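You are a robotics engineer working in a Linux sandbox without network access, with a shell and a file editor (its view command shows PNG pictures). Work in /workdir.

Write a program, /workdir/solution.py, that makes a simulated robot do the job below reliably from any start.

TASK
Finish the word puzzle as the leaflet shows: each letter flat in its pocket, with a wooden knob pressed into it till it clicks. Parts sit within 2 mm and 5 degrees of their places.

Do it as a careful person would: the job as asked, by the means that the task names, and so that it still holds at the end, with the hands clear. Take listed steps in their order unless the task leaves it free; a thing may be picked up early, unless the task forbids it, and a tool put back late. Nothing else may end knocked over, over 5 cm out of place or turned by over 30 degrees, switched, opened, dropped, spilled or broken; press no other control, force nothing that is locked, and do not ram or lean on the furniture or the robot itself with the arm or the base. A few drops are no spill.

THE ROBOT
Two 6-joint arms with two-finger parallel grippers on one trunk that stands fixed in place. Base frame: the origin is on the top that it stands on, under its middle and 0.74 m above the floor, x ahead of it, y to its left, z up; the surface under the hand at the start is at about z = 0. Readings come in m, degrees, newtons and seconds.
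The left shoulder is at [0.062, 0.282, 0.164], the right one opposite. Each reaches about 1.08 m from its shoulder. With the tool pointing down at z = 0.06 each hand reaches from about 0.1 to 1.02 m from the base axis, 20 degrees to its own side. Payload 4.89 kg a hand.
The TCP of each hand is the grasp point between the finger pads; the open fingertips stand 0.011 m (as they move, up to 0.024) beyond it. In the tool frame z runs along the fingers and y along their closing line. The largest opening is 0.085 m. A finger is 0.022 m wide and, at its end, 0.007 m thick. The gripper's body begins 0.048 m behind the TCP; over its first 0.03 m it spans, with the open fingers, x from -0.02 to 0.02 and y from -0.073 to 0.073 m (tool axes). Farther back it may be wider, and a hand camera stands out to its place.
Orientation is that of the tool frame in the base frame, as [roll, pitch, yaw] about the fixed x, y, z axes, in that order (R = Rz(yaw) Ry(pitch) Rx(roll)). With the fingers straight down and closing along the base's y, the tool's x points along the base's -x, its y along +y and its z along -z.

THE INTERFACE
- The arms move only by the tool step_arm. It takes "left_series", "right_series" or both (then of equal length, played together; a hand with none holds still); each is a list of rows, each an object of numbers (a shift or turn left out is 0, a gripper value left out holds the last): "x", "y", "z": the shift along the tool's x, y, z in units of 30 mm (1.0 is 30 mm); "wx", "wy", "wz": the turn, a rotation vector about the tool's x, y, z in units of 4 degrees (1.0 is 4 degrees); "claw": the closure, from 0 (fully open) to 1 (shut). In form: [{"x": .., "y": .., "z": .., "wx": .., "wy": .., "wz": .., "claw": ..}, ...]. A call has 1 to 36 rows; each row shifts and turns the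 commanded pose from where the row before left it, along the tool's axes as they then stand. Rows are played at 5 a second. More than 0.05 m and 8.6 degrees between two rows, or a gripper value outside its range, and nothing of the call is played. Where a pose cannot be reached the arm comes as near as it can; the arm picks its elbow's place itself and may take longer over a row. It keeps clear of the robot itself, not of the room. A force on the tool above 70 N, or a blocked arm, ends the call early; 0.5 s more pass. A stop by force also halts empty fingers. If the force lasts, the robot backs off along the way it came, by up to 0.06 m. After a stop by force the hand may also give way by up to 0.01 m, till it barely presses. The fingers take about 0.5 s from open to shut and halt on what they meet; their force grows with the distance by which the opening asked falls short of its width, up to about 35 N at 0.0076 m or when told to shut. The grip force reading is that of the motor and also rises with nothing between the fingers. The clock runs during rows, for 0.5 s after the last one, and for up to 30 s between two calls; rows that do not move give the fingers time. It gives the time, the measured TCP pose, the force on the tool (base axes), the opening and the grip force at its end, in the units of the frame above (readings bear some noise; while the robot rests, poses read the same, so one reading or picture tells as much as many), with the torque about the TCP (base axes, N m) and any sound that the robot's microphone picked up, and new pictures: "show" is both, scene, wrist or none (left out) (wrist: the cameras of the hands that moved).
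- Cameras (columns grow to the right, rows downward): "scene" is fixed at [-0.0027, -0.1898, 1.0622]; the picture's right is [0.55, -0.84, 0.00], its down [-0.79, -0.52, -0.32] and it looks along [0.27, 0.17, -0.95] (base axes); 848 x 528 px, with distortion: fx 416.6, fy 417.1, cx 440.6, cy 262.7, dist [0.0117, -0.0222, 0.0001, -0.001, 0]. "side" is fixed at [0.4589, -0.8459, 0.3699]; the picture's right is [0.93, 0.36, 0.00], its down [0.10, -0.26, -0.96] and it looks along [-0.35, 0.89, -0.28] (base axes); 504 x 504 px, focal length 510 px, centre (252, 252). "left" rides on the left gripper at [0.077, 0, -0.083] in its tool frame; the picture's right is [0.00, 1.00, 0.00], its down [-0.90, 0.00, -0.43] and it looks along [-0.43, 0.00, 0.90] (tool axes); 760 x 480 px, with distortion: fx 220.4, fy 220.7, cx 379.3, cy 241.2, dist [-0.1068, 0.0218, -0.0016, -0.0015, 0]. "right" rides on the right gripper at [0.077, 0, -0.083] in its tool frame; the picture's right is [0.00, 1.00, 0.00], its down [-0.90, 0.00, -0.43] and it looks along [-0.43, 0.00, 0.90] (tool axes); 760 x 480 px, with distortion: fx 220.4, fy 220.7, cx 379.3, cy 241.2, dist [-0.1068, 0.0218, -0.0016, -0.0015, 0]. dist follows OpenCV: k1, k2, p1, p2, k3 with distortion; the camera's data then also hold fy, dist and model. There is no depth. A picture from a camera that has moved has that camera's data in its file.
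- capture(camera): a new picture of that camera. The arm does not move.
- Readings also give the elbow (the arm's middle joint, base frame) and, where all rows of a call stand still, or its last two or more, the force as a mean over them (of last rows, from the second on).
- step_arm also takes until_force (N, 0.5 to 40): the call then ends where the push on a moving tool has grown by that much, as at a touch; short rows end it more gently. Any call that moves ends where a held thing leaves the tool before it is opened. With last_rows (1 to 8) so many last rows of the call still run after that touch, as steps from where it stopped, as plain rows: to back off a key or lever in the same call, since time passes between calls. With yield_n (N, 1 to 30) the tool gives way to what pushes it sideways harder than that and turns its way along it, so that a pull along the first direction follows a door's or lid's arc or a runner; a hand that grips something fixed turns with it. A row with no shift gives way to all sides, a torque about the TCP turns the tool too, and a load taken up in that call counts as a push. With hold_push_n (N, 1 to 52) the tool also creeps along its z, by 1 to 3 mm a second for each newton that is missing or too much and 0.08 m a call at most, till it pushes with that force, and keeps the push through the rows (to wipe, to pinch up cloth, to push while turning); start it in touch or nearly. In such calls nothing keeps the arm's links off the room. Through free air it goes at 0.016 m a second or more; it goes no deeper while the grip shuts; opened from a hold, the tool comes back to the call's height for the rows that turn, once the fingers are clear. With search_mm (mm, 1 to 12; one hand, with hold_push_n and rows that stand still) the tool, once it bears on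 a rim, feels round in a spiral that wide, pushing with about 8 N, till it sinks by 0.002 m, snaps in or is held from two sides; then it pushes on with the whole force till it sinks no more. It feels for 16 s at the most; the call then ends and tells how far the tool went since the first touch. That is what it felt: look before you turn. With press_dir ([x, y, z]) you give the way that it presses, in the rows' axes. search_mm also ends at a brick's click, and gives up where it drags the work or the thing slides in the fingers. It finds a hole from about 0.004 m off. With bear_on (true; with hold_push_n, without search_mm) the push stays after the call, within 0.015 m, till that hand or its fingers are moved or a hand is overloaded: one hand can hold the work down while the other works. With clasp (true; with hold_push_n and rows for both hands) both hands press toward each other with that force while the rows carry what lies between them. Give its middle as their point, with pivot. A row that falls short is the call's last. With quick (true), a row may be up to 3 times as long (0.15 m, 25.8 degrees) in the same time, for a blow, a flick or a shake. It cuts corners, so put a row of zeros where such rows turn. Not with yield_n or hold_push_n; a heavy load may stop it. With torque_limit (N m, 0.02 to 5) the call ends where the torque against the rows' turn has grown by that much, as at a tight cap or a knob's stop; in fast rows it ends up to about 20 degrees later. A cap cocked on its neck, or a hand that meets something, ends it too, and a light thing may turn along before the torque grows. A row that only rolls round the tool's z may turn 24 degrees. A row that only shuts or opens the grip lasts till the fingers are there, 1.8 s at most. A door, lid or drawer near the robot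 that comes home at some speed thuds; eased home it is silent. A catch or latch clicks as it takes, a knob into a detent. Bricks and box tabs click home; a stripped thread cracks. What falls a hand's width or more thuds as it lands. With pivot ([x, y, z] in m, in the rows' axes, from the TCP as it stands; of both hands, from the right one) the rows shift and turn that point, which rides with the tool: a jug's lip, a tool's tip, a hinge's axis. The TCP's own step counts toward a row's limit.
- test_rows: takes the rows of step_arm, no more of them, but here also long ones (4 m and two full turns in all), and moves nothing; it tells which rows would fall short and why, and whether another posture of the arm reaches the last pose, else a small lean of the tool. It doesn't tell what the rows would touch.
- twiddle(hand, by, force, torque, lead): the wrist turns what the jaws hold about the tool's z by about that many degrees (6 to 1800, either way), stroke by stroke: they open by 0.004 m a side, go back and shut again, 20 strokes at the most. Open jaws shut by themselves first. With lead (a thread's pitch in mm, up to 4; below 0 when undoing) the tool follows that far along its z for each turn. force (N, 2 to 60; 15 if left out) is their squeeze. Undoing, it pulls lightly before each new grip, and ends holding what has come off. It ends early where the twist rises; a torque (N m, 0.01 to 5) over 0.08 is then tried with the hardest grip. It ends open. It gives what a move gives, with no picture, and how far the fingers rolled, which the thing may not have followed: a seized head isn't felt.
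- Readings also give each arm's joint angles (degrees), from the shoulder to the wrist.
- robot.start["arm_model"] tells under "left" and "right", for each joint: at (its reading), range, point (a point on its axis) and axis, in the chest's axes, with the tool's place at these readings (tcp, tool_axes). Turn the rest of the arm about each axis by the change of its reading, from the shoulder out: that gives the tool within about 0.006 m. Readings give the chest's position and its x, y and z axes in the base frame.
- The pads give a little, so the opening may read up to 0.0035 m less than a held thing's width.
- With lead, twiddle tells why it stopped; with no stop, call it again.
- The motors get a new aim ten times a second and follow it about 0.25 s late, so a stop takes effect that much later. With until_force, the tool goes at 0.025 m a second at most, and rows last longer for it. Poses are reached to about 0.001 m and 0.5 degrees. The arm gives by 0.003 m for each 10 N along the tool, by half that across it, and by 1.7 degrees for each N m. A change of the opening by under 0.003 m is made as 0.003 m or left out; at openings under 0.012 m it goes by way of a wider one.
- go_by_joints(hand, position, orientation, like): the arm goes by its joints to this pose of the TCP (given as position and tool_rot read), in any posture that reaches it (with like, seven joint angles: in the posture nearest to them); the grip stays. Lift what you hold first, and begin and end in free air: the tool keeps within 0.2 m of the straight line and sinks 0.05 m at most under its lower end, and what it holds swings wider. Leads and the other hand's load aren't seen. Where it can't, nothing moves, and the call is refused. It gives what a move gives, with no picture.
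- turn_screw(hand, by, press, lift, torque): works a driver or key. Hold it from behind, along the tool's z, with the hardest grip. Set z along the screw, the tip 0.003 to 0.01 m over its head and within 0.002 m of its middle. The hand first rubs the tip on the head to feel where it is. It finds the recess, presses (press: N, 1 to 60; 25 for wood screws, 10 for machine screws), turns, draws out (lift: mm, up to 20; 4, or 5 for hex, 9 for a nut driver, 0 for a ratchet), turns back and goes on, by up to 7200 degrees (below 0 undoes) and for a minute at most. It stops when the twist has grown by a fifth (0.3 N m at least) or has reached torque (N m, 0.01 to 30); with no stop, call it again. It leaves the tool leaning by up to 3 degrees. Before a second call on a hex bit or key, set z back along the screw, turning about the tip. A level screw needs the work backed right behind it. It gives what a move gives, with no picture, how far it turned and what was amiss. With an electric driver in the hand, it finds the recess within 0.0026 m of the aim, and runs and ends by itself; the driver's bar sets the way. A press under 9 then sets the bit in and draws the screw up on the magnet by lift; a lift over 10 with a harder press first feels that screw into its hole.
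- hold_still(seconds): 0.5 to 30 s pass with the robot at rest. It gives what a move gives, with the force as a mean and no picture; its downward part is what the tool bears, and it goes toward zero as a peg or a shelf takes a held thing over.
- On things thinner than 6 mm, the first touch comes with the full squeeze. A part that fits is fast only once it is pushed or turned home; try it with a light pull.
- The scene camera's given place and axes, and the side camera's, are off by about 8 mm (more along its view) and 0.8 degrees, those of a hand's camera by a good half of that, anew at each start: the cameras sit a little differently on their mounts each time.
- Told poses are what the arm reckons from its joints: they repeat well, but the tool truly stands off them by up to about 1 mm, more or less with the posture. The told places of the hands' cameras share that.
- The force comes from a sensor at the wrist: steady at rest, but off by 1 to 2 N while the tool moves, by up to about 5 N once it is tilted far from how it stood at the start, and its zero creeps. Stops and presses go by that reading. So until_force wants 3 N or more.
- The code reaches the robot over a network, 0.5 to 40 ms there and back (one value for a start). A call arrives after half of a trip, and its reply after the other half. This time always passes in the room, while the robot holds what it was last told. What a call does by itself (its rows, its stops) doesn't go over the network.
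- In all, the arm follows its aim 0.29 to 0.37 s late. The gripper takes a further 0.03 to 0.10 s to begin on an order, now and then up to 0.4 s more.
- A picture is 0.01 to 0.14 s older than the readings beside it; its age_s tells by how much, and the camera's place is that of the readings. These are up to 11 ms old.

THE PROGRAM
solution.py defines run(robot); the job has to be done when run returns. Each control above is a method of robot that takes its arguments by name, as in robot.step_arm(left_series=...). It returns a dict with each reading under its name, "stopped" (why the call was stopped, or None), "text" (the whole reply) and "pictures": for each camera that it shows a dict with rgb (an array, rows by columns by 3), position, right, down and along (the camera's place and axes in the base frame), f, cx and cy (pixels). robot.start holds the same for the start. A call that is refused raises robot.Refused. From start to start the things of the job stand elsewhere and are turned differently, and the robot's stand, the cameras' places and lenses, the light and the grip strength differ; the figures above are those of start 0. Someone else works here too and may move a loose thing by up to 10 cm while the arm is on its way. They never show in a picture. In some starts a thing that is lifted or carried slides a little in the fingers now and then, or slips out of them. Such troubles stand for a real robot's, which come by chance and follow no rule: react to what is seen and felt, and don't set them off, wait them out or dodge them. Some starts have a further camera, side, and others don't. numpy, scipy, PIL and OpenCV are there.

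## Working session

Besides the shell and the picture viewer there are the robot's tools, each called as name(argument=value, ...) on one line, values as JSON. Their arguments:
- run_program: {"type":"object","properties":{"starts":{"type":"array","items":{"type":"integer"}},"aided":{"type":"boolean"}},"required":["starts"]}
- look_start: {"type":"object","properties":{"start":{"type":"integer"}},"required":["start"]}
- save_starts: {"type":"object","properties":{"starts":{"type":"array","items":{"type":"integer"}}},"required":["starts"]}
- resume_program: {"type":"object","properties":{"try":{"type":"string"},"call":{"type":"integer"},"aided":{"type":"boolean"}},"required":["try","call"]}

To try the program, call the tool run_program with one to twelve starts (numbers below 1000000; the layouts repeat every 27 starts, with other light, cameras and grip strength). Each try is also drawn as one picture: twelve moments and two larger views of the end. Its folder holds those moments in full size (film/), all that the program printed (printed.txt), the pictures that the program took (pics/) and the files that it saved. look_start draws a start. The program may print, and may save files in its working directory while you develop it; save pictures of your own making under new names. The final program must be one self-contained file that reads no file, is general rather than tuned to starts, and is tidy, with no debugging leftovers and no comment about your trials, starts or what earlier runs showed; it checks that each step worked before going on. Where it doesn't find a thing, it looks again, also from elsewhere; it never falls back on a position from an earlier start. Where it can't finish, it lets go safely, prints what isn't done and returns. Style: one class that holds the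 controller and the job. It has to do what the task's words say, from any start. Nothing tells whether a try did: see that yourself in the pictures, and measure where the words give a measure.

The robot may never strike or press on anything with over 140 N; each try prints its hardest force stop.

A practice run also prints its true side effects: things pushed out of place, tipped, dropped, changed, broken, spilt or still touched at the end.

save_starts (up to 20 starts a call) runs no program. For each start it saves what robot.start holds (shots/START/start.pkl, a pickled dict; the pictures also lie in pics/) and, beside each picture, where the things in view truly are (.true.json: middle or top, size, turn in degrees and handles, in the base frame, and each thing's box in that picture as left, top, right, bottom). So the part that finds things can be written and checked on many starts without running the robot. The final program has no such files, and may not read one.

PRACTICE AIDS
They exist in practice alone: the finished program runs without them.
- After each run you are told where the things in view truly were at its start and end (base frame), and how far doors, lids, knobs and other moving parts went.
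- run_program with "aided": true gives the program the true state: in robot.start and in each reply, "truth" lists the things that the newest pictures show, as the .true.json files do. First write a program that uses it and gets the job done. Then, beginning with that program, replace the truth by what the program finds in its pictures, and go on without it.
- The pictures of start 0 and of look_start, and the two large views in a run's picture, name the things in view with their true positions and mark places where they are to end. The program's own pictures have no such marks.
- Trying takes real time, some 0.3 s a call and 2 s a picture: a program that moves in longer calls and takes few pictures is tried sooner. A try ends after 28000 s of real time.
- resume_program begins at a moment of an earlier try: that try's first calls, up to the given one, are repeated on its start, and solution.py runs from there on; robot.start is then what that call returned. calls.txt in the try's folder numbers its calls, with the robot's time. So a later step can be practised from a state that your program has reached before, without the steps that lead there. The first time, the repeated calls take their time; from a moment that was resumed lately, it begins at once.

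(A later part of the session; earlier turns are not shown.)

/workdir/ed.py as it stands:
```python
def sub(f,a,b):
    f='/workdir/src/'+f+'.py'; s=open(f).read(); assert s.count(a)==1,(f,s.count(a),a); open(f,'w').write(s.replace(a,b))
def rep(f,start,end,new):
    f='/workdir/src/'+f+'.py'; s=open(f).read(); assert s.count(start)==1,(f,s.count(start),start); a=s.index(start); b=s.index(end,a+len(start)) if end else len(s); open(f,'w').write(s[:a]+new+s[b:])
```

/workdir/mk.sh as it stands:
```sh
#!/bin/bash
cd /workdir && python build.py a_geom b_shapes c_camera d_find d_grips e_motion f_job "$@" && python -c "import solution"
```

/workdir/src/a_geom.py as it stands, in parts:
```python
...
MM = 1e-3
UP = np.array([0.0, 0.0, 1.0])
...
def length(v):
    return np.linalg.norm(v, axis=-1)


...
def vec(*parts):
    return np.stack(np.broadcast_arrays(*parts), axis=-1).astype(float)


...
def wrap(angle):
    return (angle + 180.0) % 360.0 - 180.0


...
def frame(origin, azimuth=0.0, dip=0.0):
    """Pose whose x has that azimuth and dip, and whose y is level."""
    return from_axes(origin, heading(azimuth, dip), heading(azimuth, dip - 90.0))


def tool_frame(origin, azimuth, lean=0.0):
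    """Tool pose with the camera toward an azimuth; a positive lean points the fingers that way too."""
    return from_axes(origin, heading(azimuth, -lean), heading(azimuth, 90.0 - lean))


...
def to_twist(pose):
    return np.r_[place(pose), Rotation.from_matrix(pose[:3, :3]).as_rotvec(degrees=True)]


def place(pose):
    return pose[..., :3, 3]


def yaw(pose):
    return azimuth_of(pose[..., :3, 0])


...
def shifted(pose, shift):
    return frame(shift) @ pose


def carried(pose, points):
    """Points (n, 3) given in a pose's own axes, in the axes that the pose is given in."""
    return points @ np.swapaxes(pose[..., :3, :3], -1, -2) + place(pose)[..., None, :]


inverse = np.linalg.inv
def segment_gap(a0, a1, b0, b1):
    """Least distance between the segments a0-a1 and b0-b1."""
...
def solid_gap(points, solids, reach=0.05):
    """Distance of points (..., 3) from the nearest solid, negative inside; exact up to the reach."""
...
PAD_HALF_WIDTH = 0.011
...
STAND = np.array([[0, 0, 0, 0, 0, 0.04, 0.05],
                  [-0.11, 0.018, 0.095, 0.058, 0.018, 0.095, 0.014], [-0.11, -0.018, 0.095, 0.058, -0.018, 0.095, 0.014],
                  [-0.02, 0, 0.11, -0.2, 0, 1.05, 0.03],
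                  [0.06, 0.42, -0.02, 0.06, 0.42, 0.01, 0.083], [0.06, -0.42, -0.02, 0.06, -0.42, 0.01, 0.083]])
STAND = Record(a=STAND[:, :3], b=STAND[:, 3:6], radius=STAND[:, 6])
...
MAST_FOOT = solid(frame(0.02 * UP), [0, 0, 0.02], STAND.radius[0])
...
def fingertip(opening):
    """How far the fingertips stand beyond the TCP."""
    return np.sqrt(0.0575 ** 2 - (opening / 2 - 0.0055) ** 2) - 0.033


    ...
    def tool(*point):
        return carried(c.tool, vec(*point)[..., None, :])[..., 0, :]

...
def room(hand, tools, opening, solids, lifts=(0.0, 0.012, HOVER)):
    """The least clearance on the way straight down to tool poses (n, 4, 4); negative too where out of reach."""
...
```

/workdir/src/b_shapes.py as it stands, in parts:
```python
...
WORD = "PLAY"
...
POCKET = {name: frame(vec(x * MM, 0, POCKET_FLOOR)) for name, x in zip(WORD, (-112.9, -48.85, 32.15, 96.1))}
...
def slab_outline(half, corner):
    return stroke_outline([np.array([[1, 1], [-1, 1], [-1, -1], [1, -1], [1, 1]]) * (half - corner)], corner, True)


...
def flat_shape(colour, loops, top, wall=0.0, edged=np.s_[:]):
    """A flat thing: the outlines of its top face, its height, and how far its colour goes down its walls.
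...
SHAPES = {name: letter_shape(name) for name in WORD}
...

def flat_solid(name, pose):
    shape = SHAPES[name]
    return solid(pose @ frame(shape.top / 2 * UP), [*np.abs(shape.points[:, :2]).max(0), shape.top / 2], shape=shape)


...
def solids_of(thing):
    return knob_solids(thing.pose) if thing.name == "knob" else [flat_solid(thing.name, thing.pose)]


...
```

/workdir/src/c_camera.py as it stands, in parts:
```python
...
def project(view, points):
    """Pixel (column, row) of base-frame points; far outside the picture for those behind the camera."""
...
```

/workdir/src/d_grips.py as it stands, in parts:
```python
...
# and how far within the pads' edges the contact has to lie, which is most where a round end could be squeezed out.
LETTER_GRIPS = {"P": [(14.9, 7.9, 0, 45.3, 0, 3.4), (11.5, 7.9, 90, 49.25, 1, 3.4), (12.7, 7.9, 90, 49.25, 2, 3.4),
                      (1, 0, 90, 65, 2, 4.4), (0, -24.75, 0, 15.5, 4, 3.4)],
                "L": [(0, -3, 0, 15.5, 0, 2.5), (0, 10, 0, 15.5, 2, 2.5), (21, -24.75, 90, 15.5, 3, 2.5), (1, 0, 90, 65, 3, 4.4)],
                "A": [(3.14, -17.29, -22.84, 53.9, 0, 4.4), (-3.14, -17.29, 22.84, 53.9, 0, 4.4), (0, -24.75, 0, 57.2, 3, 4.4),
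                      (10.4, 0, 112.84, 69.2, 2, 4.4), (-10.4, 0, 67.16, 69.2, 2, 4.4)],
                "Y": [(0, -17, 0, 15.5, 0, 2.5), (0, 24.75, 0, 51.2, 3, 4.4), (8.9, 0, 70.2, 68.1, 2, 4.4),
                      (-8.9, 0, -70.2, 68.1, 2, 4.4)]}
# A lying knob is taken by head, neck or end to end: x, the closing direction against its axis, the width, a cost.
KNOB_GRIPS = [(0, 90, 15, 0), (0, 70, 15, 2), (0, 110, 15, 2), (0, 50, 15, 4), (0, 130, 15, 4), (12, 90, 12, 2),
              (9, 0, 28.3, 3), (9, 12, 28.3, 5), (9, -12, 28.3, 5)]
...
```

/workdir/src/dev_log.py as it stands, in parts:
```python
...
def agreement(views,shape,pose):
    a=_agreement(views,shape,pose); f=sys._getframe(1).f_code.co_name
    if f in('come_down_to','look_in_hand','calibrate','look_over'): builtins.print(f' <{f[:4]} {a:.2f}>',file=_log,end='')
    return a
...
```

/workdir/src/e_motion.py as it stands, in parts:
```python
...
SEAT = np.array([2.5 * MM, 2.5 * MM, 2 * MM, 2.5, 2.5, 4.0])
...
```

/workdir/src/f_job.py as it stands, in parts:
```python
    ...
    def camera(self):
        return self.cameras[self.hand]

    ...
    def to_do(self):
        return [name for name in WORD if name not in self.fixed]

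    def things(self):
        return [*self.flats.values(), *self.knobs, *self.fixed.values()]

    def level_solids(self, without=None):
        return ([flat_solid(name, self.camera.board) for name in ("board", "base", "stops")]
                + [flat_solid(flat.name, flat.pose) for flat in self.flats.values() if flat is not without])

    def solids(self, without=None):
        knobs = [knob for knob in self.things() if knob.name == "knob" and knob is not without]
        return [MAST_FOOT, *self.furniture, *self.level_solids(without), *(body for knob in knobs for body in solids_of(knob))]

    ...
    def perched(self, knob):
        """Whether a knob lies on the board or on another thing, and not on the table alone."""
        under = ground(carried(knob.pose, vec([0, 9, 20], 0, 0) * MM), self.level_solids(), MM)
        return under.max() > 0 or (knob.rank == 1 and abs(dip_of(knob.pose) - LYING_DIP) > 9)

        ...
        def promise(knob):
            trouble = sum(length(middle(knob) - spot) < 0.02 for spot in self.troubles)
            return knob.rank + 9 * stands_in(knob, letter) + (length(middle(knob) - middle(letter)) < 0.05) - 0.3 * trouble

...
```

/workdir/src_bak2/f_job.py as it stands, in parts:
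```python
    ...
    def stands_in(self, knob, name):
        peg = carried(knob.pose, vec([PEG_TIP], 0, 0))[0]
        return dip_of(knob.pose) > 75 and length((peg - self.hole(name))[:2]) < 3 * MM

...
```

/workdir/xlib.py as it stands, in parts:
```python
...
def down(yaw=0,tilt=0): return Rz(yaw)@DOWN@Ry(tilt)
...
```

```bash
cd /workdir && sed -n 1265,1744p solution.py
```

```text
            views += filter(None, [self.look_at(target + self.random.normal(size=3) * 4 * MM, height, apart_from=views)])
        return views

    def wide_views(self, again=False):
        """Pictures of the whole table: from set places at first, from nearer and elsewhere when looking again."""
        if again:
            targets = grid([0.1, 0.36], [-0.2, 0.03, 0.26, 0.47], [0]) + self.random.normal(size=(8, 3)) * [0.03, 0.03, 0]
            return list(filter(None, (self.look_at(target, 0.3) for target in targets)))
        tools = [tool_frame(vec(x, y, z), 180, lean) @ frame(-CAMERA) for x, y, z, lean in SURVEY]
        return [self.table_view(self.picture()) for tool in tools if self.travel(joints_for(self.hand, tool))]

    # ------------------------------------------------------------ knowing what lies where

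    @property
    def camera(self):
        return self.cameras[self.hand]

    @property
    def to_do(self):
        return [name for name in WORD if name not in self.fixed]

    def things(self):
        return [*self.flats.values(), *self.knobs, *self.fixed.values()]

    def level_solids(self, without=None):
        return ([flat_solid(name, self.camera.board) for name in ("board", "base", "stops")]
                + [flat_solid(flat.name, flat.pose) for flat in self.flats.values() if flat is not without])

    def solids(self, without=None):
        knobs = [knob for knob in self.things() if knob.name == "knob" and knob is not without]
        return [MAST_FOOT, *self.furniture, *self.level_solids(without), *(body for knob in knobs for body in solids_of(knob))]

    def board_only(self, view):
        """A view without the parts that hide some of the board."""
        return cover(view, [carried(thing.pose, points_of(thing.name)) for thing in self.things()])

    def calibrate(self, board):
        """Fits the board's pose and the camera's mounting together, to pictures of the board from all round."""
        views = [self.look_at(place(board) + [0, aside, 0], height, azimuth + np.arange(-30, 31, 15), [lean])
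                 for azimuth, aside, height, lean in BOARD_VIEWS]
        views = list(filter(None, views))
        views += self.close_views(place(board), len(BOARD_VIEWS) - len(views), 0.18)
        if self.camera.white is None:
            self.camera.white = table_tint(views, plane(place(board), 0.25, 5 * MM))
        self.camera.board = fit_mounting([self.board_only(view) for view in views], board) if views else None
        return views

    def survey(self):
        """Finds the board, the furniture and all the parts."""
        table = vec(0.25, 0.1, 0)
        for attempt in range(4):
            views = self.wide_views(again=attempt > 0)
            self.camera.white = table_tint(views, plane(table, (0.25, 0.4), 5 * MM))
            score, board = find_flat(views, SHAPES["board"], table, (0.3, 0.45), 4 * MM, 6)
            near_views = self.calibrate(board) if score > 0.4 else []
            if self.camera.board is not None:
                self.furniture = find_furniture(views, self.camera.board)
                pieces = [piece for body in self.furniture for piece in solid_pieces(body)]
                self.scan([cover(view, pieces) for view in views + near_views])
                return
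        raise RuntimeError("the board is not to be found")

    def scan(self, views):
        """Notes the letters, the block and whatever may be a knob, anywhere on the table."""
        centre = place(self.camera.board) + [0.03, 0, 0]
        for name in (*WORD, "block"):
            if name not in self.flats:
                score, pose = find_flat(views, SHAPES[name], centre, 0.25 if name == "block" else (0.34, 0.52), 3 * MM, 6)
                if score > 0.2:
                    self.flats[name] = part(name, pose)
        for strength, spot in knob_spots(self.knob_views(views), self.level_solids(), centre, (0.34, 0.52), 2 * MM):
            self.suspect_knob(spot, strength)

    def suspect_knob(self, spot, rank):
        if all(length((spot - middle(knob))[:2]) > 0.02 for knob in self.knobs) and self.in_the_open(spot):
            self.knobs.append(part("knob", frame(spot - [7 * MM, 0, 0]), rank))

    def in_the_open(self, point):
        return min(solid_gap(point, self.furniture) - 8 * MM, (segment_gap(point, point, STAND.a, STAND.b) - STAND.radius).min()) > 0

    def knob_views(self, views):
        return [with_backdrop(view, self.camera.board, self.flats.values()) for view in views]

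    def follow_board(self, views):
        """The board has a little play between its stops."""
        self.camera.board = fit([self.board_only(view) for view in views], SHAPES["board"], self.camera.board, BOARD_PLAY)

    def inspect(self, centre):
        """Looks closely at the things round a point; those that are not there any more are forgotten."""
        def near(thing, reach=0.04):
            return length((middle(thing) - centre)[:2]) < reach

        views = self.close_views(centre)
        if not views:
            self.knobs = [knob for knob in self.knobs if not near(knob, 0.01)]
            raise RuntimeError("no picture can be taken of a part")
        if ground(centre[None], self.level_solids()[:3]).any():
            self.follow_board(views)
        flats = [flat for flat in self.flats.values() if near(flat, 0.11) and flat.name not in self.fixed]
        for flat in flats:
            score, pose = find_part(views, flat, self.camera.board, self.level_solids(flat))
            if score > 0.45 and (near(flat) or not flat.seated):
                flat.pose = pose
                flat.fresh, flat.seated = near(flat), self.in_pocket(flat)
            elif near(flat, 0.02):
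                del self.flats[flat.name]
        views = self.knob_views(views)
        standing = [fit_standing_knob(views, flat) for flat in flats if flat.name in WORD and flat.fresh and near(flat)]
        standing = [pose for score, pose in standing if score > 0.6]
        views = [cover(view, [carried(pose, 1.15 * KNOB_POINTS) for pose in standing]) for view in views]
        found = [part("knob", pose) for pose in standing + find_knobs(views, self.level_solids(), centre, 0.065)
                 if self.in_the_open(middle(part("knob", pose)))]
        for knob in found:
            knob.fresh = near(knob)
        self.knobs = found + [knob for knob in self.knobs if not near(knob, 0.04)
                              and all(length(middle(knob) - middle(new)) > 0.015 for new in found)]

    def in_pocket(self, flat):
        return flat.name in WORD and (np.abs(to_twist(inverse(self.camera.board @ POCKET[flat.name]) @ flat.pose)) < SEAT).all()

    def perched(self, knob):
        """Whether a knob lies on the board or on another thing, and not on the table alone."""
        under = ground(carried(knob.pose, vec([0, 9, 20], 0, 0) * MM), self.level_solids(), MM)
        return under.max() > 0 or (knob.rank == 1 and abs(dip_of(knob.pose) - LYING_DIP) > 9)

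    # ------------------------------------------------------------ planning

    def homes(self, thing, others):
        """The poses, with their costs, in which a thing is to be let go.

        A knob's peg is at the mouth of the next hole; a letter that lies face down is about to tip over on bare table.
        """
        if face_down(thing):
            return spare_places(thing, others, TIPPING_DIP, (0, 90, 180, 270))
        if thing.name in WORD:
            return (self.camera.board @ POCKET[thing.name])[None], np.zeros(1)
        letter = self.flats.get(self.to_do[0])
        pose = letter.pose if letter and letter.seated else self.camera.board @ POCKET[self.to_do[0]]
        return frame(hole_of(part(self.to_do[0], pose)) + PEG_TIP * UP, np.arange(0, 360, 15), 90), np.zeros(24)

    def varied_grips(self, hand, thing, others, for_setting=False):
        """The free grips on a thing; those like one that has failed cost more, and setbacks stir the order."""
        grips = free_grips(hand, thing, others, for_setting)
        cost = grips.cost + self.random.random(len(grips.cost)) * 1.5 * max(self.setbacks - 1, 0)
        for tool in self.failed_grips:
            cost += 4 * (length(place(grips.tool - tool)) < 0.02) * (dot(grips.tool[:, :3, :3], tool[:3, :3]).sum(1) > 2.85)
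        return altered(grips, cost=cost)

    def way_home(self, thing, others):
        """(grip, goal) by which the right hand can bring a thing straight to its place, or None."""
        goals, costs = self.homes(thing, others)
        costs += self.random.random(len(goals)) * self.setbacks
        way = delivery("right", self.varied_grips("right", thing, others, for_setting=True), goals, costs, others)
        return way and (way[0], goals[way[1]])

    def way_aside(self, hand, thing, others):
        """(grip, goal) by which a hand can lay a thing on bare table, best where it has a way home from; or None."""
        grips = self.varied_grips(hand, thing, others)
        goals, costs = spare_places(thing, others, LYING_DIP if thing.name == "knob" else 180 * face_down(thing))
        first = way = delivery(hand, grips, goals, costs, others)
        for _ in range(30):
            if way is None or self.way_home(altered(thing, pose=goals[way[1]]), others):
                break
            costs[(np.abs(wrap(yaw(goals) - yaw(goals[way[1]]))) < 1) & (length(place(goals) - place(goals[way[1]])) < 0.1)] = np.nan
            way = delivery(hand, grips, goals, costs, others)
        way = way or first
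        return way and (way[0], goals[way[1]])

    # ------------------------------------------------------------ handling

    def hover_over(self, tool):
        for thing in self.things():
            thing.fresh = False
        if not self.travel(joints_for(self.hand, shifted(tool, HOVER * UP))):
            raise RuntimeError("the arm did not get where it was going")

    def approach(self, tool, height):
        """Down to a little over a pose, and exactly there."""
        over = shifted(tool, height * UP)
        if not self.play([over], stride=0.012, until_force=3 * TOUCH):
            raise RuntimeError("the hand was held up on its way down")
        self.settle(over)

    def come_down_to(self, thing, tool, opening):
        """Checks from above that a thing is still there and brings the tool near; gives the tool pose as it has to be."""
        self.opening[self.hand] = opening
        self.hover_over(tool)
        views, shape = self.knob_views([self.picture()]), SHAPES[thing.name]
        pose = fit(views, shape, thing.pose, NEAR_LYING if thing.name == "knob" else NEAR_FLAT, (3, 2, 1.5))
        shift = (middle(altered(thing, pose=pose)) - middle(thing)) * [1, 1, 0]
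        if agreement(views, shape, pose) < 0.45 or length(shift) > 3 * MM or length(to_twist(inverse(pose) @ thing.pose)[3:]) > 8:
            raise RuntimeError("a part is not where it was")
        thing.pose = shifted(thing.pose, shift)
        self.approach(shifted(tool, shift), 0.02)
        return shifted(tool, shift)

    def take(self, thing, grip):
        """Grips a thing and lifts it."""
        self.tried_grips = [grip.tool]
        short = self.lower(self.come_down_to(thing, grip.tool, grip.opening))
        if short > 2.5 * MM:
            raise RuntimeError("the fingers came down on something")
        if self.readings["stopped"]:
            self.play([shifted(self.tool(), 0.8 * MM * UP)])
        self.set_opening(grip.width - SQUEEZE if grip.width > 2 * SQUEEZE else 0.0)
        self.held = Record(thing=thing, grip=grip, source=self.tool(), pose=inverse(self.tool()) @ thing.pose)
        self.held.pose[1, 3] = grip.held[1, 3]
        self.load = carried(self.held.pose, points_of(thing.name))
        if abs(self.width() - grip.width) > 4.5 * MM:
            raise RuntimeError("the grip is not the one planned")
        self.rise()
        self.check_grip()

    def gripping(self):
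        return self.width() > self.opening[self.hand] + 5 * MM

    def check_grip(self):
        if not self.gripping():
            raise RuntimeError("a part has slipped out")

    def nudge_clear(self, knob, nudge):
        """Moves a knob a little way with the shut fingertips, away from what it lies against."""
        back, self.opening[self.hand] = backed_off(nudge.tool), 0.0
        self.hover_over(shifted(nudge.tool, back))
        self.approach(shifted(nudge.tool, back), 0.02)
        self.approach(nudge.tool, 6 * MM)
        placed = abs(self.lower(shifted(nudge.tool, -nudge.depth * UP)) - nudge.depth) < 2 * MM
        if placed:
            start = shifted(self.tool(), -0.4 * nudge.depth * UP)
            self.play([start, shifted(start, nudge.stroke)], stride=0.002, until_force=3 * TOUCH)
            knob.pose = shifted(knob.pose, nudge.stroke / 2)
        self.play([shifted(self.tool(), 6 * MM * UP), shifted(self.tool(), back + 0.02 * UP)], stride=0.012)
        self.rise()
        if not placed:
            raise RuntimeError("the fingers did not come down where they should")

    def look_in_hand(self):
        """Measures how the held thing sits in the fingers; gives the picture."""
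        self.check_grip()
        held, view = self.held, self.picture()
        views = [with_backdrop(view, self.camera.board, [flat for flat in self.flats.values() if flat is not held.thing])]
        shape = altered(SHAPES[held.thing.name], lifted=True)
        freedom = HELD_KNOB if held.thing.name == "knob" else HELD_LETTER
        near = fit(views, shape, self.tool() @ held.pose, freedom, (3, 2, 1.5, 1.5))
        far = fit(views, shape, self.tool() @ held.pose, 6 * freedom, (8, 6, 4, 3, 2, 1.5, 1.5))
        score, held.thing.pose = best([(agreement(views, shape, near), near), (agreement(views, shape, far) - 0.08, far)])
        held.pose = inverse(self.tool()) @ held.thing.pose
        if score < 0.35:
            raise RuntimeError("a part has shifted in the fingers")
        return view

    def let_go(self):
        thing = self.held.thing
        thing.pose = self.tool() @ self.held.pose
        thing.pose = shifted(thing.pose, min(0.04 - middle(thing)[2], 0.0) * UP)
        self.set_opening(min(max(self.held.grip.opening, self.width() + 4 * MM), FULL_OPENING))
        self.held, self.load = None, np.empty((0, 3))
        self.rise()

    def set_down(self, tool):
        self.hover_over(tool)
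        self.lower(shifted(tool, -4 * MM * UP))
        self.let_go()
        self.setbacks = 0

    def aim_home(self, goal):
        """The tool pose that brings the held thing to a pose given in the board's axes, measured from right above."""
        self.hover_over(self.camera.board @ goal @ inverse(self.held.pose))
        self.follow_board([self.table_view(self.look_in_hand())])
        tool = self.camera.board @ goal @ inverse(self.held.pose)
        if room(self.hand, shifted(tool, 6 * MM * UP)[None], self.held.grip.opening, self.solids(self.held.thing))[0] < -2 * MM:
            raise RuntimeError("a part sits badly in the fingers")
        return tool

    def lay_in(self, letter):
        """Lowers the held letter into its pocket, and lets go only if it has gone in."""
        for x, y in ((0, 0), (0, 0), (0, 1.4), (0, -1.4), (1.4, 0), (-1.4, 0)):
            tool = self.aim_home(POCKET[letter.name] @ frame(vec(x, y, 0) * MM))
            self.approach(tool, 0.011)
            if self.lower(shifted(tool, -2 * MM * UP)) < 5.7 * MM:
                return self.let_go()
            self.rise()
        self.suspect_knob(middle(part(letter.name, self.camera.board @ POCKET[letter.name])), 0.5)
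        raise RuntimeError(f"the {letter.name} does not go into its pocket")

    def stand_in(self, letter, goal):
        """Feels for the hole with the held knob's peg, which goes deeper there than beside it, and leaves it standing."""
        tool = self.aim_home(inverse(self.camera.board) @ goal)
        letter.seated = False
        beside = shifted(tool, 6.5 * MM * letter.pose[:3, 1])
        self.approach(beside, 6 * MM)
        level = self.lower(shifted(beside, -5 * MM * UP)) - 5 * MM
        if abs(level) > 4 * MM:
            raise RuntimeError(f"the peg does not touch the {letter.name} where it should")
        for offset in carried(frame(0 * UP, yaw(tool)), PECKS):
            self.check_grip()
            over = shifted(tool, offset + (level + 2.5 * MM) * UP)
            self.play([shifted(self.tool(), 2.5 * MM * UP), over])
            self.settle(over)
            if self.lower(shifted(over, -7.5 * MM * UP)) < 4.2 * MM:
                self.send([{}] * 5, hold_push_n=8, press_dir=(-self.tool()[2, :3]).tolist())
                self.aim[self.hand] = self.tool()
                return self.let_go()
        raise RuntimeError(f"the peg does not find the hole of the {letter.name}")

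    def press(self, knob, letter):
        """Presses a standing knob home with the shut fingertips, which draw its head over the hole and rock it if it jams."""
        hole = hole_of(letter)
        tools = tool_frame(vec(*place(knob.pose)[:2], hole[2] + PEG_ROOT + HEAD_TOP), np.arange(0, 360, 15))
        tools = tools @ frame(-fingertip(0.0) * UP)
        tools = tools[room(self.hand, tools, 0.0, self.solids(knob)) > 0]
        self.opening[self.hand], knob.fresh = 0.0, False
        number = self.go_to_any(shifted(tools, HOVER * UP), self.random.random(len(tools)) * self.setbacks)
        if number is None:
            raise RuntimeError("there is no room to press a knob")
        deepest = shifted(tools[number], -3 * MM * UP)
        self.approach(tools[number], 0.011)
        if self.lower(deepest) < MM:
            raise RuntimeError(f"there is no knob in the {letter.name}")
        for force in PRESS_FORCES:
            rocking = hole + 2 * MM * heading(np.arange(0, 361 * (force > 25), 30))
            path = np.r_[np.linspace(place(self.tool()), hole, 4), rocking, [hole] * 5]
            rows = [{"x": x, "y": y} for x, y, _ in (np.diff(path, axis=0) * [1, 1, 0] @ self.tool()[:3, :3] / 0.03).tolist()]
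            if self.send(rows, hold_push_n=force)["stopped"] or letter.name in self.clicked:
                break
        self.aim[self.hand] = self.tool()
        self.play([shifted(self.tool(), (force * 0.3 + 4) * MM * UP)])
        proud = self.lower(shifted(self.tool(), (place(deepest) - place(self.tool()))[2] * UP)) - 3 * MM
        self.rise()
        clicked = letter.name in self.clicked
        if not (proud < 2.5 * MM if clicked else -2.2 * MM < proud < 1.2 * MM):
            raise RuntimeError(f"the knob does not go home in the {letter.name}")
        if not clicked and letter.name not in LOPSIDED:
            letter.pose, letter.seated = letter.pose @ FACE_DOWN, False
            raise RuntimeError(f"the knob sinks in without a click, so the {letter.name} lies face down")
        self.knobs = [other for other in self.knobs if other is not knob]
        self.fixed[letter.name] = altered(knob, pose=frame(hole + PEG_ROOT * UP, 0, 90))
        self.setbacks = 0

    # ------------------------------------------------------------ the job

    def put_aside(self, thing):
        """Lays a thing on bare table; where the hand cannot take it, sees to it that it can be taken."""
        others = self.solids(thing)
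        way = self.way_aside(self.hand, thing, others)
        hemmed_in = thing.name == "knob" and solid_gap(place(thing.pose), others) < (0.025 if way else 0.04)
        on_table = place(thing.pose)[2] < HEAD_RADIUS + 2 * MM
        doubtful = way is None or (on_table and (way[0].cost > 8 or self.setbacks % 4 == 3))
        to_nudge = hemmed_in and doubtful and self.setbacks % 4 != 2

        def nudge_by(hand):
            return to_nudge and (roll(hand, thing, others) or (way is None and shove(hand, thing, others)))

        nudge = nudge_by(self.hand)
        if nudge:
            self.setbacks += 1
            return self.nudge_clear(thing, nudge)
        if way:
            self.take(thing, way[0])
            return self.set_down(way[1] @ inverse(way[0].held))
        if self.hand == "right" and (self.way_aside("left", thing, others) or nudge_by("left")):
            return self.hand_over(thing)
        loose = [other for other in [*self.knobs, *self.flats.values()] if other is not thing and other.name != "block"
                 and other.rank == 1 and not other.seated and length(middle(other) - middle(thing)) < 0.08]
        for other in sorted(loose, key=lambda other: length(middle(other) - middle(thing))):
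            if self.way_aside(self.hand, other, self.solids(other)):
                return self.put_aside(other)
        thing.fresh = False
        raise RuntimeError("no grip can be had on a part")

    def hand_over(self, thing):
        """Has the left hand bring a thing to where the right one can take it."""
        board, centre = self.camera.board, middle(thing)
        self.take_turn("left")
        if self.camera.board is None:
            self.calibrate(board)
        if self.camera.board is None:
            raise RuntimeError("the left camera does not make out the board")
        thing.fresh = False
        self.inspect(centre)
        alike = [other for other in self.things() if other.name == thing.name and other.fresh]
        if alike:
            self.put_aside(min(alike, key=lambda other: length(middle(other) - centre)))

    def next_thing(self, letter):
        """What has to be dealt with next for a letter to lie in its pocket with a knob in it; None if it is lost."""
        def promise(knob):
            trouble = sum(length(middle(knob) - spot) < 0.02 for spot in self.troubles)
            return knob.rank + 9 * stands_in(knob, letter) + (length(middle(knob) - middle(letter)) < 0.05) - 0.3 * trouble

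        if letter.seated:
            return max(self.knobs, default=None, key=lambda knob: promise(knob) + 0.5 * knob.fresh)
        pocket = middle(part(letter.name, self.camera.board @ POCKET[letter.name]))
        in_the_way = [knob for knob in self.knobs if self.perched(knob) and not stands_in(knob, letter) and promise(knob) > -0.3
                      and min(length(middle(knob) - middle(letter)) + 0.04, length(middle(knob) - pocket)) < 0.1]
        return letter if not letter.fresh and self.in_pocket(letter) else (in_the_way + [letter])[0]

    def step(self, name):
        """Takes one step toward a letter's lying in its pocket with a knob pressed into it."""
        self.tried_grips = []
        self.take_turn("right")
        letter = self.flats.get(name)
        thing = letter and self.next_thing(letter)
        if thing is None:
            return self.scan(self.wide_views(again=True))
        self.focus = middle(thing)
        if not thing.fresh:
            return self.inspect(self.focus)
        if thing.name == "knob" and stands_in(thing, letter):
            return self.press(thing, letter)
        ready = thing is letter or (letter.seated and not self.perched(thing))
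        way = ready and self.setbacks % 4 != 3 and self.way_home(thing, self.solids(thing))
        if not way:
            return self.put_aside(thing)
        self.take(thing, way[0])
        if face_down(thing):
            return self.set_down(way[1] @ inverse(way[0].held))
        return self.lay_in(letter) if thing is letter else self.stand_in(letter, way[1])

    def look_over(self):
        """Checks that the finished letters still lie in their pockets; those that don't are to be done again."""
        def shown_at(home, name, views):
            return views and agreement(views, SHAPES[name], fit(views, SHAPES[name], home, NEAR_FLAT)) > 0.6

        overview = self.close_views(place(self.camera.board), height=0.19)
        for name in WORD:
            home = self.camera.board @ POCKET[name]
            if not (shown_at(home, name, overview) or shown_at(home, name, self.close_views(place(home)))):
                self.knobs.append(self.fixed.pop(name))
                self.flats[name].seated = False

    def recover(self):
        """After a setback: puts back what the hand holds, and clears the hand from the table."""
        self.setbacks += 1
        self.troubles.append(self.focus)
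        self.failed_grips += self.tried_grips
        if self.held is not None:
            self.send([{}] * 2)
            source = self.held.source
            if self.gripping() and length(place(self.tool()) - place(source)) > 3 * MM:
                self.rise()
                self.travel(joints_for(self.hand, shifted(source, HOVER * UP)))
                self.lower(shifted(self.tool(), (place(source) - place(self.tool()))[2] * UP))
            self.let_go()
        self.rise()

    def work(self):
        for hand in MIRROR:
            self.hand = hand
            self.rise(0.33)
            if hand == "right":
                self.travel(DRAWN_IN)
        self.take_turn("right")
        self.survey()
        for _ in range(MOST_STEPS):
            name = self.to_do[0]
            try:
                self.step(name)
            except self.mishaps as setback:
                print(f"Setback at the {name}: {setback}.")
                self.recover()
            if not self.to_do:
                self.look_over()
            if not self.to_do:
                return
            if self.setbacks > MOST_SETBACKS:
                break
        raise RuntimeError("there were too many setbacks")

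    def run(self):
        try:
            self.work()
        except self.mishaps as trouble:
            self.recover()
            print(f"Not finished, as {trouble}. Still to do: {', '.join(self.to_do)}.")
        self.rise(0.15)


def run(robot):
    WordPuzzle(robot).run()
```

```bash
cd /workdir && awk 'length>125 {print FILENAME": "FNR": "length": "$0}' src/[a-f]_*.py; cat ed.py; cat u52.py | head -50
```

```text
src/b_shapes.py: 97: 128: SHAPES["stops"] = flat_shape("grey", [slab_outline(np.array(half) * MM, MM)[0] + vec(*middle, 0) * side * MM for side in (-1, 1)
src/c_camera.py: 43: 128:         return [np.int32(8 * project(view, carried(pose, loop + level * SHAPES[name].top * UP))) for loop in SHAPES[name].loops]
src/c_camera.py: 245: 130:     scores = np.array([cv2.filter2D(image, -1, stencil(loops, angle, step), borderType=cv2.BORDER_REPLICATE) for angle in angles])
src/d_find.py: 42: 128:     """(agreement, pose) of a flat part near where it was: on the table or the board, in its pocket, propped up or face down."""
src/d_grips.py: 9: 130:                 "L": [(0, -3, 0, 15.5, 0, 2.5), (0, 10, 0, 15.5, 2, 2.5), (21, -24.75, 90, 15.5, 3, 2.5), (1, 0, 90, 65, 3, 4.4)],
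src/d_grips.py: 10: 127:                 "A": [(3.14, -17.29, -22.84, 53.9, 0, 4.4), (-3.14, -17.29, 22.84, 53.9, 0, 4.4), (0, -24.75, 0, 57.2, 3, 4.4),
src/d_grips.py: 32: 127:     grips = Record(tool=tools, held=inverse(tools) @ pose, width=width * MM + 0 * spare, opening=width * MM + spare, cost=cost)
src/d_grips.py: 135: 128:     tools = tool_frame(corner, azimuth + side * facing, lean * facing) @ frame(-vec(facing * PAD_HALF_WIDTH, 0, fingertip(0.0)))
src/f_job.py: 35: 127:         return [MAST_FOOT, *self.furniture, *self.level_solids(without), *(body for knob in knobs for body in solids_of(knob))]
src/f_job.py: 83: 133:         return min(solid_gap(point, self.furniture) - 8 * MM, (segment_gap(point, point, STAND.a, STAND.b) - STAND.radius).min()) > 0
src/f_job.py: 123: 128:         return flat.name in WORD and (np.abs(to_twist(inverse(self.camera.board @ POCKET[flat.name]) @ flat.pose)) < SEAT).all()
src/f_job.py: 168: 133:             costs[(np.abs(wrap(yaw(goals) - yaw(goals[way[1]]))) < 1) & (length(place(goals) - place(goals[way[1]])) < 0.1)] = np.nan
src/f_job.py: 195: 130:         if agreement(views, shape, pose) < 0.45 or length(shift) > 3 * MM or length(to_twist(inverse(pose) @ thing.pose)[3:]) > 8:
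src/f_job.py: 275: 128:         if room(self.hand, shifted(tool, 6 * MM * UP)[None], self.held.grip.opening, self.solids(self.held.thing))[0] < -2 * MM:
src/f_job.py: 311: 126:         """Presses a standing knob home with the shut fingertips, which draw its head over the hole and rock it if it jams."""
src/f_job.py: 327: 126:             rows = [{"x": x, "y": y} for x, y, _ in (np.diff(path, axis=0) * [1, 1, 0] @ self.tool()[:3, :3] / 0.03).tolist()]
src/f_job.py: 398: 128:         in_the_way = [knob for knob in self.knobs if self.perched(knob) and not stands_in(knob, letter) and promise(knob) > -0.3
def sub(f,a,b):
    f='/workdir/src/'+f+'.py'; s=open(f).read(); assert s.count(a)==1,(f,s.count(a),a); open(f,'w').write(s.replace(a,b))
def rep(f,start,end,new):
    f='/workdir/src/'+f+'.py'; s=open(f).read(); assert s.count(start)==1,(f,s.count(start),start); a=s.index(start); b=s.index(end,a+len(start)) if end else len(s); open(f,'w').write(s[:a]+new+s[b:])
import re,glob,os,numpy as np
R=[]
for d in sorted(glob.glob('runs/0[23]*_start*')):
    if not os.path.exists(d+'/log.txt') or int(d[5:8]) not in (22,23,25,30,38): continue
    L=open(d+'/log.txt').read().split('\n')
    for i,l in enumerate(L):
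        if 'hold_push_n=8' in l and 'stand_in' in L[i-1]:
            j=i
            while not L[j].startswith('take'): j-=1
            pecks=[float(re.search(r'short (-?[\d.]+)',x)[1]) for x in L[j:i] if 'stand_in' in x]
            inh=[x for x in L[j:i] if 'in hand' in x][-1]; b=[x for x in L[j:i] if x.strip().startswith('board')][-1]
            nxt='\n'.join(L[i+1:i+7]); k=re.findall(r'knob\([-\d.]+,[-\d.]+,([-\d.]+) y[-\d.]+ d([-\d.]+)',nxt)
            st=[(float(z),float(dp)) for z,dp in k if float(dp)>55]
            v=[np.array([float(t) for t in s.split()]) for s in re.findall(r'\[([-\d. ]+)\]',l)]
            tb=np.array([float(t) for t in re.findall(r'\[([-\d. ]+)\]',b)[-1].split()])
            az=float(re.search(r'az(-?\d+)',b)[1]); ln=float(re.search(r'lean(-?\d+)',b)[1])
            c,s=np.cos(np.radians(az)),np.sin(np.radians(az)); rot=lambda u:np.array([c*u[0]+s*u[1],-s*u[0]+c*u[1],u[2]])
            R.append((d[5:],len(st)>0,st[:1],pecks,rot(v[0]-tb).round(1),rot(v[-1]).round(1),ln,re.search(r'd([\d.]+)\)',inh)[1],re.search(r'lean(-?\d+)',L[j])[1],re.search(r' w([\d.]+)',l)[1]))
print(len(R),sum(not r[1] for r in R))
for r in R:
    if not r[1]: print(*r)
print('ok sample')
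for r in R[::14]:
    if r[1]: print(*r)
z=np.array([r[2][0] for r in R if r[1]]); print(np.percentile(z,[5,25,50,75,95],axis=0))
```

```bash
cd /workdir && cp -r src src_bak8 && cat > /tmp/e1.py <<'EOF'
import sys; sys.path.insert(0,'/workdir')
from ed import *
rep('b_shapes','SHAPES["stops"] = flat_shape(','\n\n\ndef flat_solid','''SHAPES["stops"] = flat_shape("grey", [slab_outline(np.array(half) * MM, MM)[0] + vec(*middle, 0) * side * MM
                                      for middle, half in (((0, 62), (35, 6)), ((152, 0), (6, 25)))
                                      for side in (-1, 1)], 9 * MM)''')
sub('c_camera','''        return [np.int32(8 * project(view, carried(pose, loop + level * SHAPES[name].top * UP))) for loop in SHAPES[name].loops]
''','''        shape = SHAPES[name]
        return [np.int32(8 * project(view, carried(pose, loop + level * shape.top * UP))) for loop in shape.loops]
''')
sub('c_camera','''borderType=cv2.BORDER_REPLICATE) for angle in angles])
''','''borderType=cv2.BORDER_REPLICATE)
                       for angle in angles])
''')
sub('d_find','''"""(agreement, pose) of a flat part near where it was: on the table or the board, in its pocket, propped up or face down."""''',
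'''"""(agreement, pose) of a flat part near where it was: on table or board, in its pocket, propped up or face down."""''')
rep('d_grips','LETTER_GRIPS = {','# A lying knob is taken','''LETTER_GRIPS = {"P": [(14.9, 7.9, 0, 45.3, 0, 3.4), (11.5, 7.9, 90, 49.25, 1, 3.4), (12.7, 7.9, 90, 49.25, 2, 3.4),
                      (1, 0, 90, 65, 2, 4.4), (0, -24.75, 0, 15.5, 4, 3.4)],
                "L": [(0, -3, 0, 15.5, 0, 2.5), (0, 10, 0, 15.5, 2, 2.5), (21, -24.75, 90, 15.5, 3, 2.5),
                      (1, 0, 90, 65, 3, 4.4)],
                "A": [(3.14, -17.29, -22.84, 53.9, 0, 4.4), (-3.14, -17.29, 22.84, 53.9, 0, 4.4),
                      (0, -24.75, 0, 57.2, 3, 4.4), (10.4, 0, 112.84, 69.2, 2, 4.4), (-10.4, 0, 67.16, 69.2, 2, 4.4)],
                "Y": [(0, -17, 0, 15.5, 0, 2.5), (0, 24.75, 0, 51.2, 3, 4.4), (8.9, 0, 70.2, 68.1, 2, 4.4),
                      (-8.9, 0, -70.2, 68.1, 2, 4.4)]}
''')
sub('d_grips','''width=width * MM + 0 * spare, opening=width * MM + spare, cost=cost)''','''cost=cost,
                   width=np.full(len(tools), width * MM), opening=width * MM + spare)''')
sub('d_grips','''    tools = tool_frame(corner, azimuth + side * facing, lean * facing) @ frame(-vec(facing * PAD_HALF_WIDTH, 0, fingertip(0.0)))
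''','''    tools = tool_frame(corner, azimuth + side * facing, lean * facing)
    tools = tools @ frame(-vec(facing * PAD_HALF_WIDTH, 0, fingertip(0.0)))
''')
sub('f_job','''        knobs = [knob for knob in self.things() if knob.name == "knob" and knob is not without]
        return [MAST_FOOT, *self.furniture, *self.level_solids(without), *(body for knob in knobs for body in solids_of(knob))]
''','''        knobs = [body for knob in self.things() if knob.name == "knob" and knob is not without for body in solids_of(knob)]
        return [MAST_FOOT, *self.furniture, *self.level_solids(without), *knobs]
''')
sub('f_job','''        return min(solid_gap(point, self.furniture) - 8 * MM, (segment_gap(point, point, STAND.a, STAND.b) - STAND.radius).min()) > 0
''','''        off_the_stand = (segment_gap(point, point, STAND.a, STAND.b) > STAND.radius).all()
        return off_the_stand and solid_gap(point, self.furniture) > 8 * MM
''')
sub('f_job','''        return flat.name in WORD and (np.abs(to_twist(inverse(self.camera.board @ POCKET[flat.name]) @ flat.pose)) < SEAT).all()
''','''        return flat.name in WORD and (np.abs(to_twist(inverse(self.pocket(flat.name)) @ flat.pose)) < SEAT).all()
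''')
sub('f_job','''    def in_pocket(self, flat):
''','''    def pocket(self, name):
        return self.camera.board @ POCKET[name]

    def in_pocket(self, flat):
''')
sub('f_job','''            costs[(np.abs(wrap(yaw(goals) - yaw(goals[way[1]]))) < 1) & (length(place(goals) - place(goals[way[1]])) < 0.1)] = np.nan
''','''            tried = goals[way[1]]
            costs[(np.abs(wrap(yaw(goals) - yaw(tried))) < 1) & (length(place(goals) - place(tried)) < 0.1)] = np.nan
''')
sub('f_job','''        if agreement(views, shape, pose) < 0.45 or length(shift) > 3 * MM or length(to_twist(inverse(pose) @ thing.pose)[3:]) > 8:
''','''        turn = length(to_twist(inverse(pose) @ thing.pose)[3:])
        if agreement(views, shape, pose) < 0.45 or length(shift) > 3 * MM or turn > 8:
''')
sub('f_job','''        if room(self.hand, shifted(tool, 6 * MM * UP)[None], self.held.grip.opening, self.solids(self.held.thing))[0] < -2 * MM:
''','''        spare = room(self.hand, shifted(tool, 6 * MM * UP)[None], self.held.grip.opening, self.solids(self.held.thing))[0]
        if spare < -2 * MM:
''')
sub('f_job','''"""Presses a standing knob home with the shut fingertips, which draw its head over the hole and rock it if it jams."""''',
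'''"""Presses a standing knob home with the shut fingertips, which draw it over the hole and rock it if it jams."""''')
sub('f_job','''            rows = [{"x": x, "y": y} for x, y, _ in (np.diff(path, axis=0) * [1, 1, 0] @ self.tool()[:3, :3] / 0.03).tolist()]
''','''            shifts = np.diff(path, axis=0) * [1, 1, 0] @ self.tool()[:3, :3] / 0.03
            rows = [{"x": x, "y": y} for x, y, _ in shifts.tolist()]
''')
sub('f_job','''        in_the_way = [knob for knob in self.knobs if self.perched(knob) and not stands_in(knob, letter) and promise(knob) > -0.3
                      and min(length(middle(knob) - middle(letter)) + 0.04, length(middle(knob) - pocket)) < 0.1]
''','''        perched = [knob for knob in self.knobs if self.perched(knob) and not stands_in(knob, letter)]
        in_the_way = [knob for knob in perched if promise(knob) > -0.3
                      and (length(middle(knob) - middle(letter)) < 0.06 or length(middle(knob) - pocket) < 0.1)]
''')
EOF
python /tmp/e1.py && grep -n "self.camera.board @ POCKET" src/f_job.py src/dev_log.py
```

```text
src/f_job.py:124:        return self.camera.board @ POCKET[name]
src/f_job.py:144:            return (self.camera.board @ POCKET[thing.name])[None], np.zeros(1)
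src/f_job.py:146:        pose = letter.pose if letter and letter.seated else self.camera.board @ POCKET[self.to_do[0]]
src/f_job.py:294:        self.suspect_knob(middle(part(letter.name, self.camera.board @ POCKET[letter.name])), 0.5)
src/f_job.py:405:        pocket = middle(part(letter.name, self.camera.board @ POCKET[letter.name]))
src/f_job.py:440:            home = self.camera.board @ POCKET[name]
```

```bash
cd /workdir && python - <<'EOF'
import re
f='src/f_job.py'; s=open(f).read()
s=s.replace('(self.camera.board @ POCKET[thing.name])[None]','self.pocket(thing.name)[None]')
s=s.replace('self.camera.board @ POCKET[self.to_do[0]]','self.pocket(self.to_do[0])')
s=s.replace('self.camera.board @ POCKET[letter.name]))','self.pocket(letter.name)))')
s=s.replace('home = self.camera.board @ POCKET[name]','home = self.pocket(name)')
open(f,'w').write(s)
EOF
grep -n "self.pocket\|@ POCKET" src/f_job.py; ./mk.sh && awk 'length>125' solution.py; wc solution.py; python -m pyflakes solution.py 2>&1 | head; grep -n "open(\|pickle\|import " solution.py; cp solution.py final_039.py
```

```text
124:        return self.camera.board @ POCKET[name]
127:        return flat.name in WORD and (np.abs(to_twist(inverse(self.pocket(flat.name)) @ flat.pose)) < SEAT).all()
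144:            return self.pocket(thing.name)[None], np.zeros(1)
146:        pose = letter.pose if letter and letter.seated else self.pocket(self.to_do[0])
294:        self.suspect_knob(middle(part(letter.name, self.pocket(letter.name))), 0.5)
405:        pocket = middle(part(letter.name, self.pocket(letter.name)))
440:            home = self.pocket(name)
 1759 11339 90875 solution.py
python3.13: No module named pyflakes
2:import itertools
3:from types import SimpleNamespace as Record
5:import cv2
6:import numpy as np
7:from scipy.spatial.transform import Rotation
1345:        if all(length((spot - middle(knob))[:2]) > 0.02 for knob in self.knobs) and self.in_the_open(spot):
1348:    def in_the_open(self, point):
1383:                 if self.in_the_open(middle(part("knob", pose)))]
```

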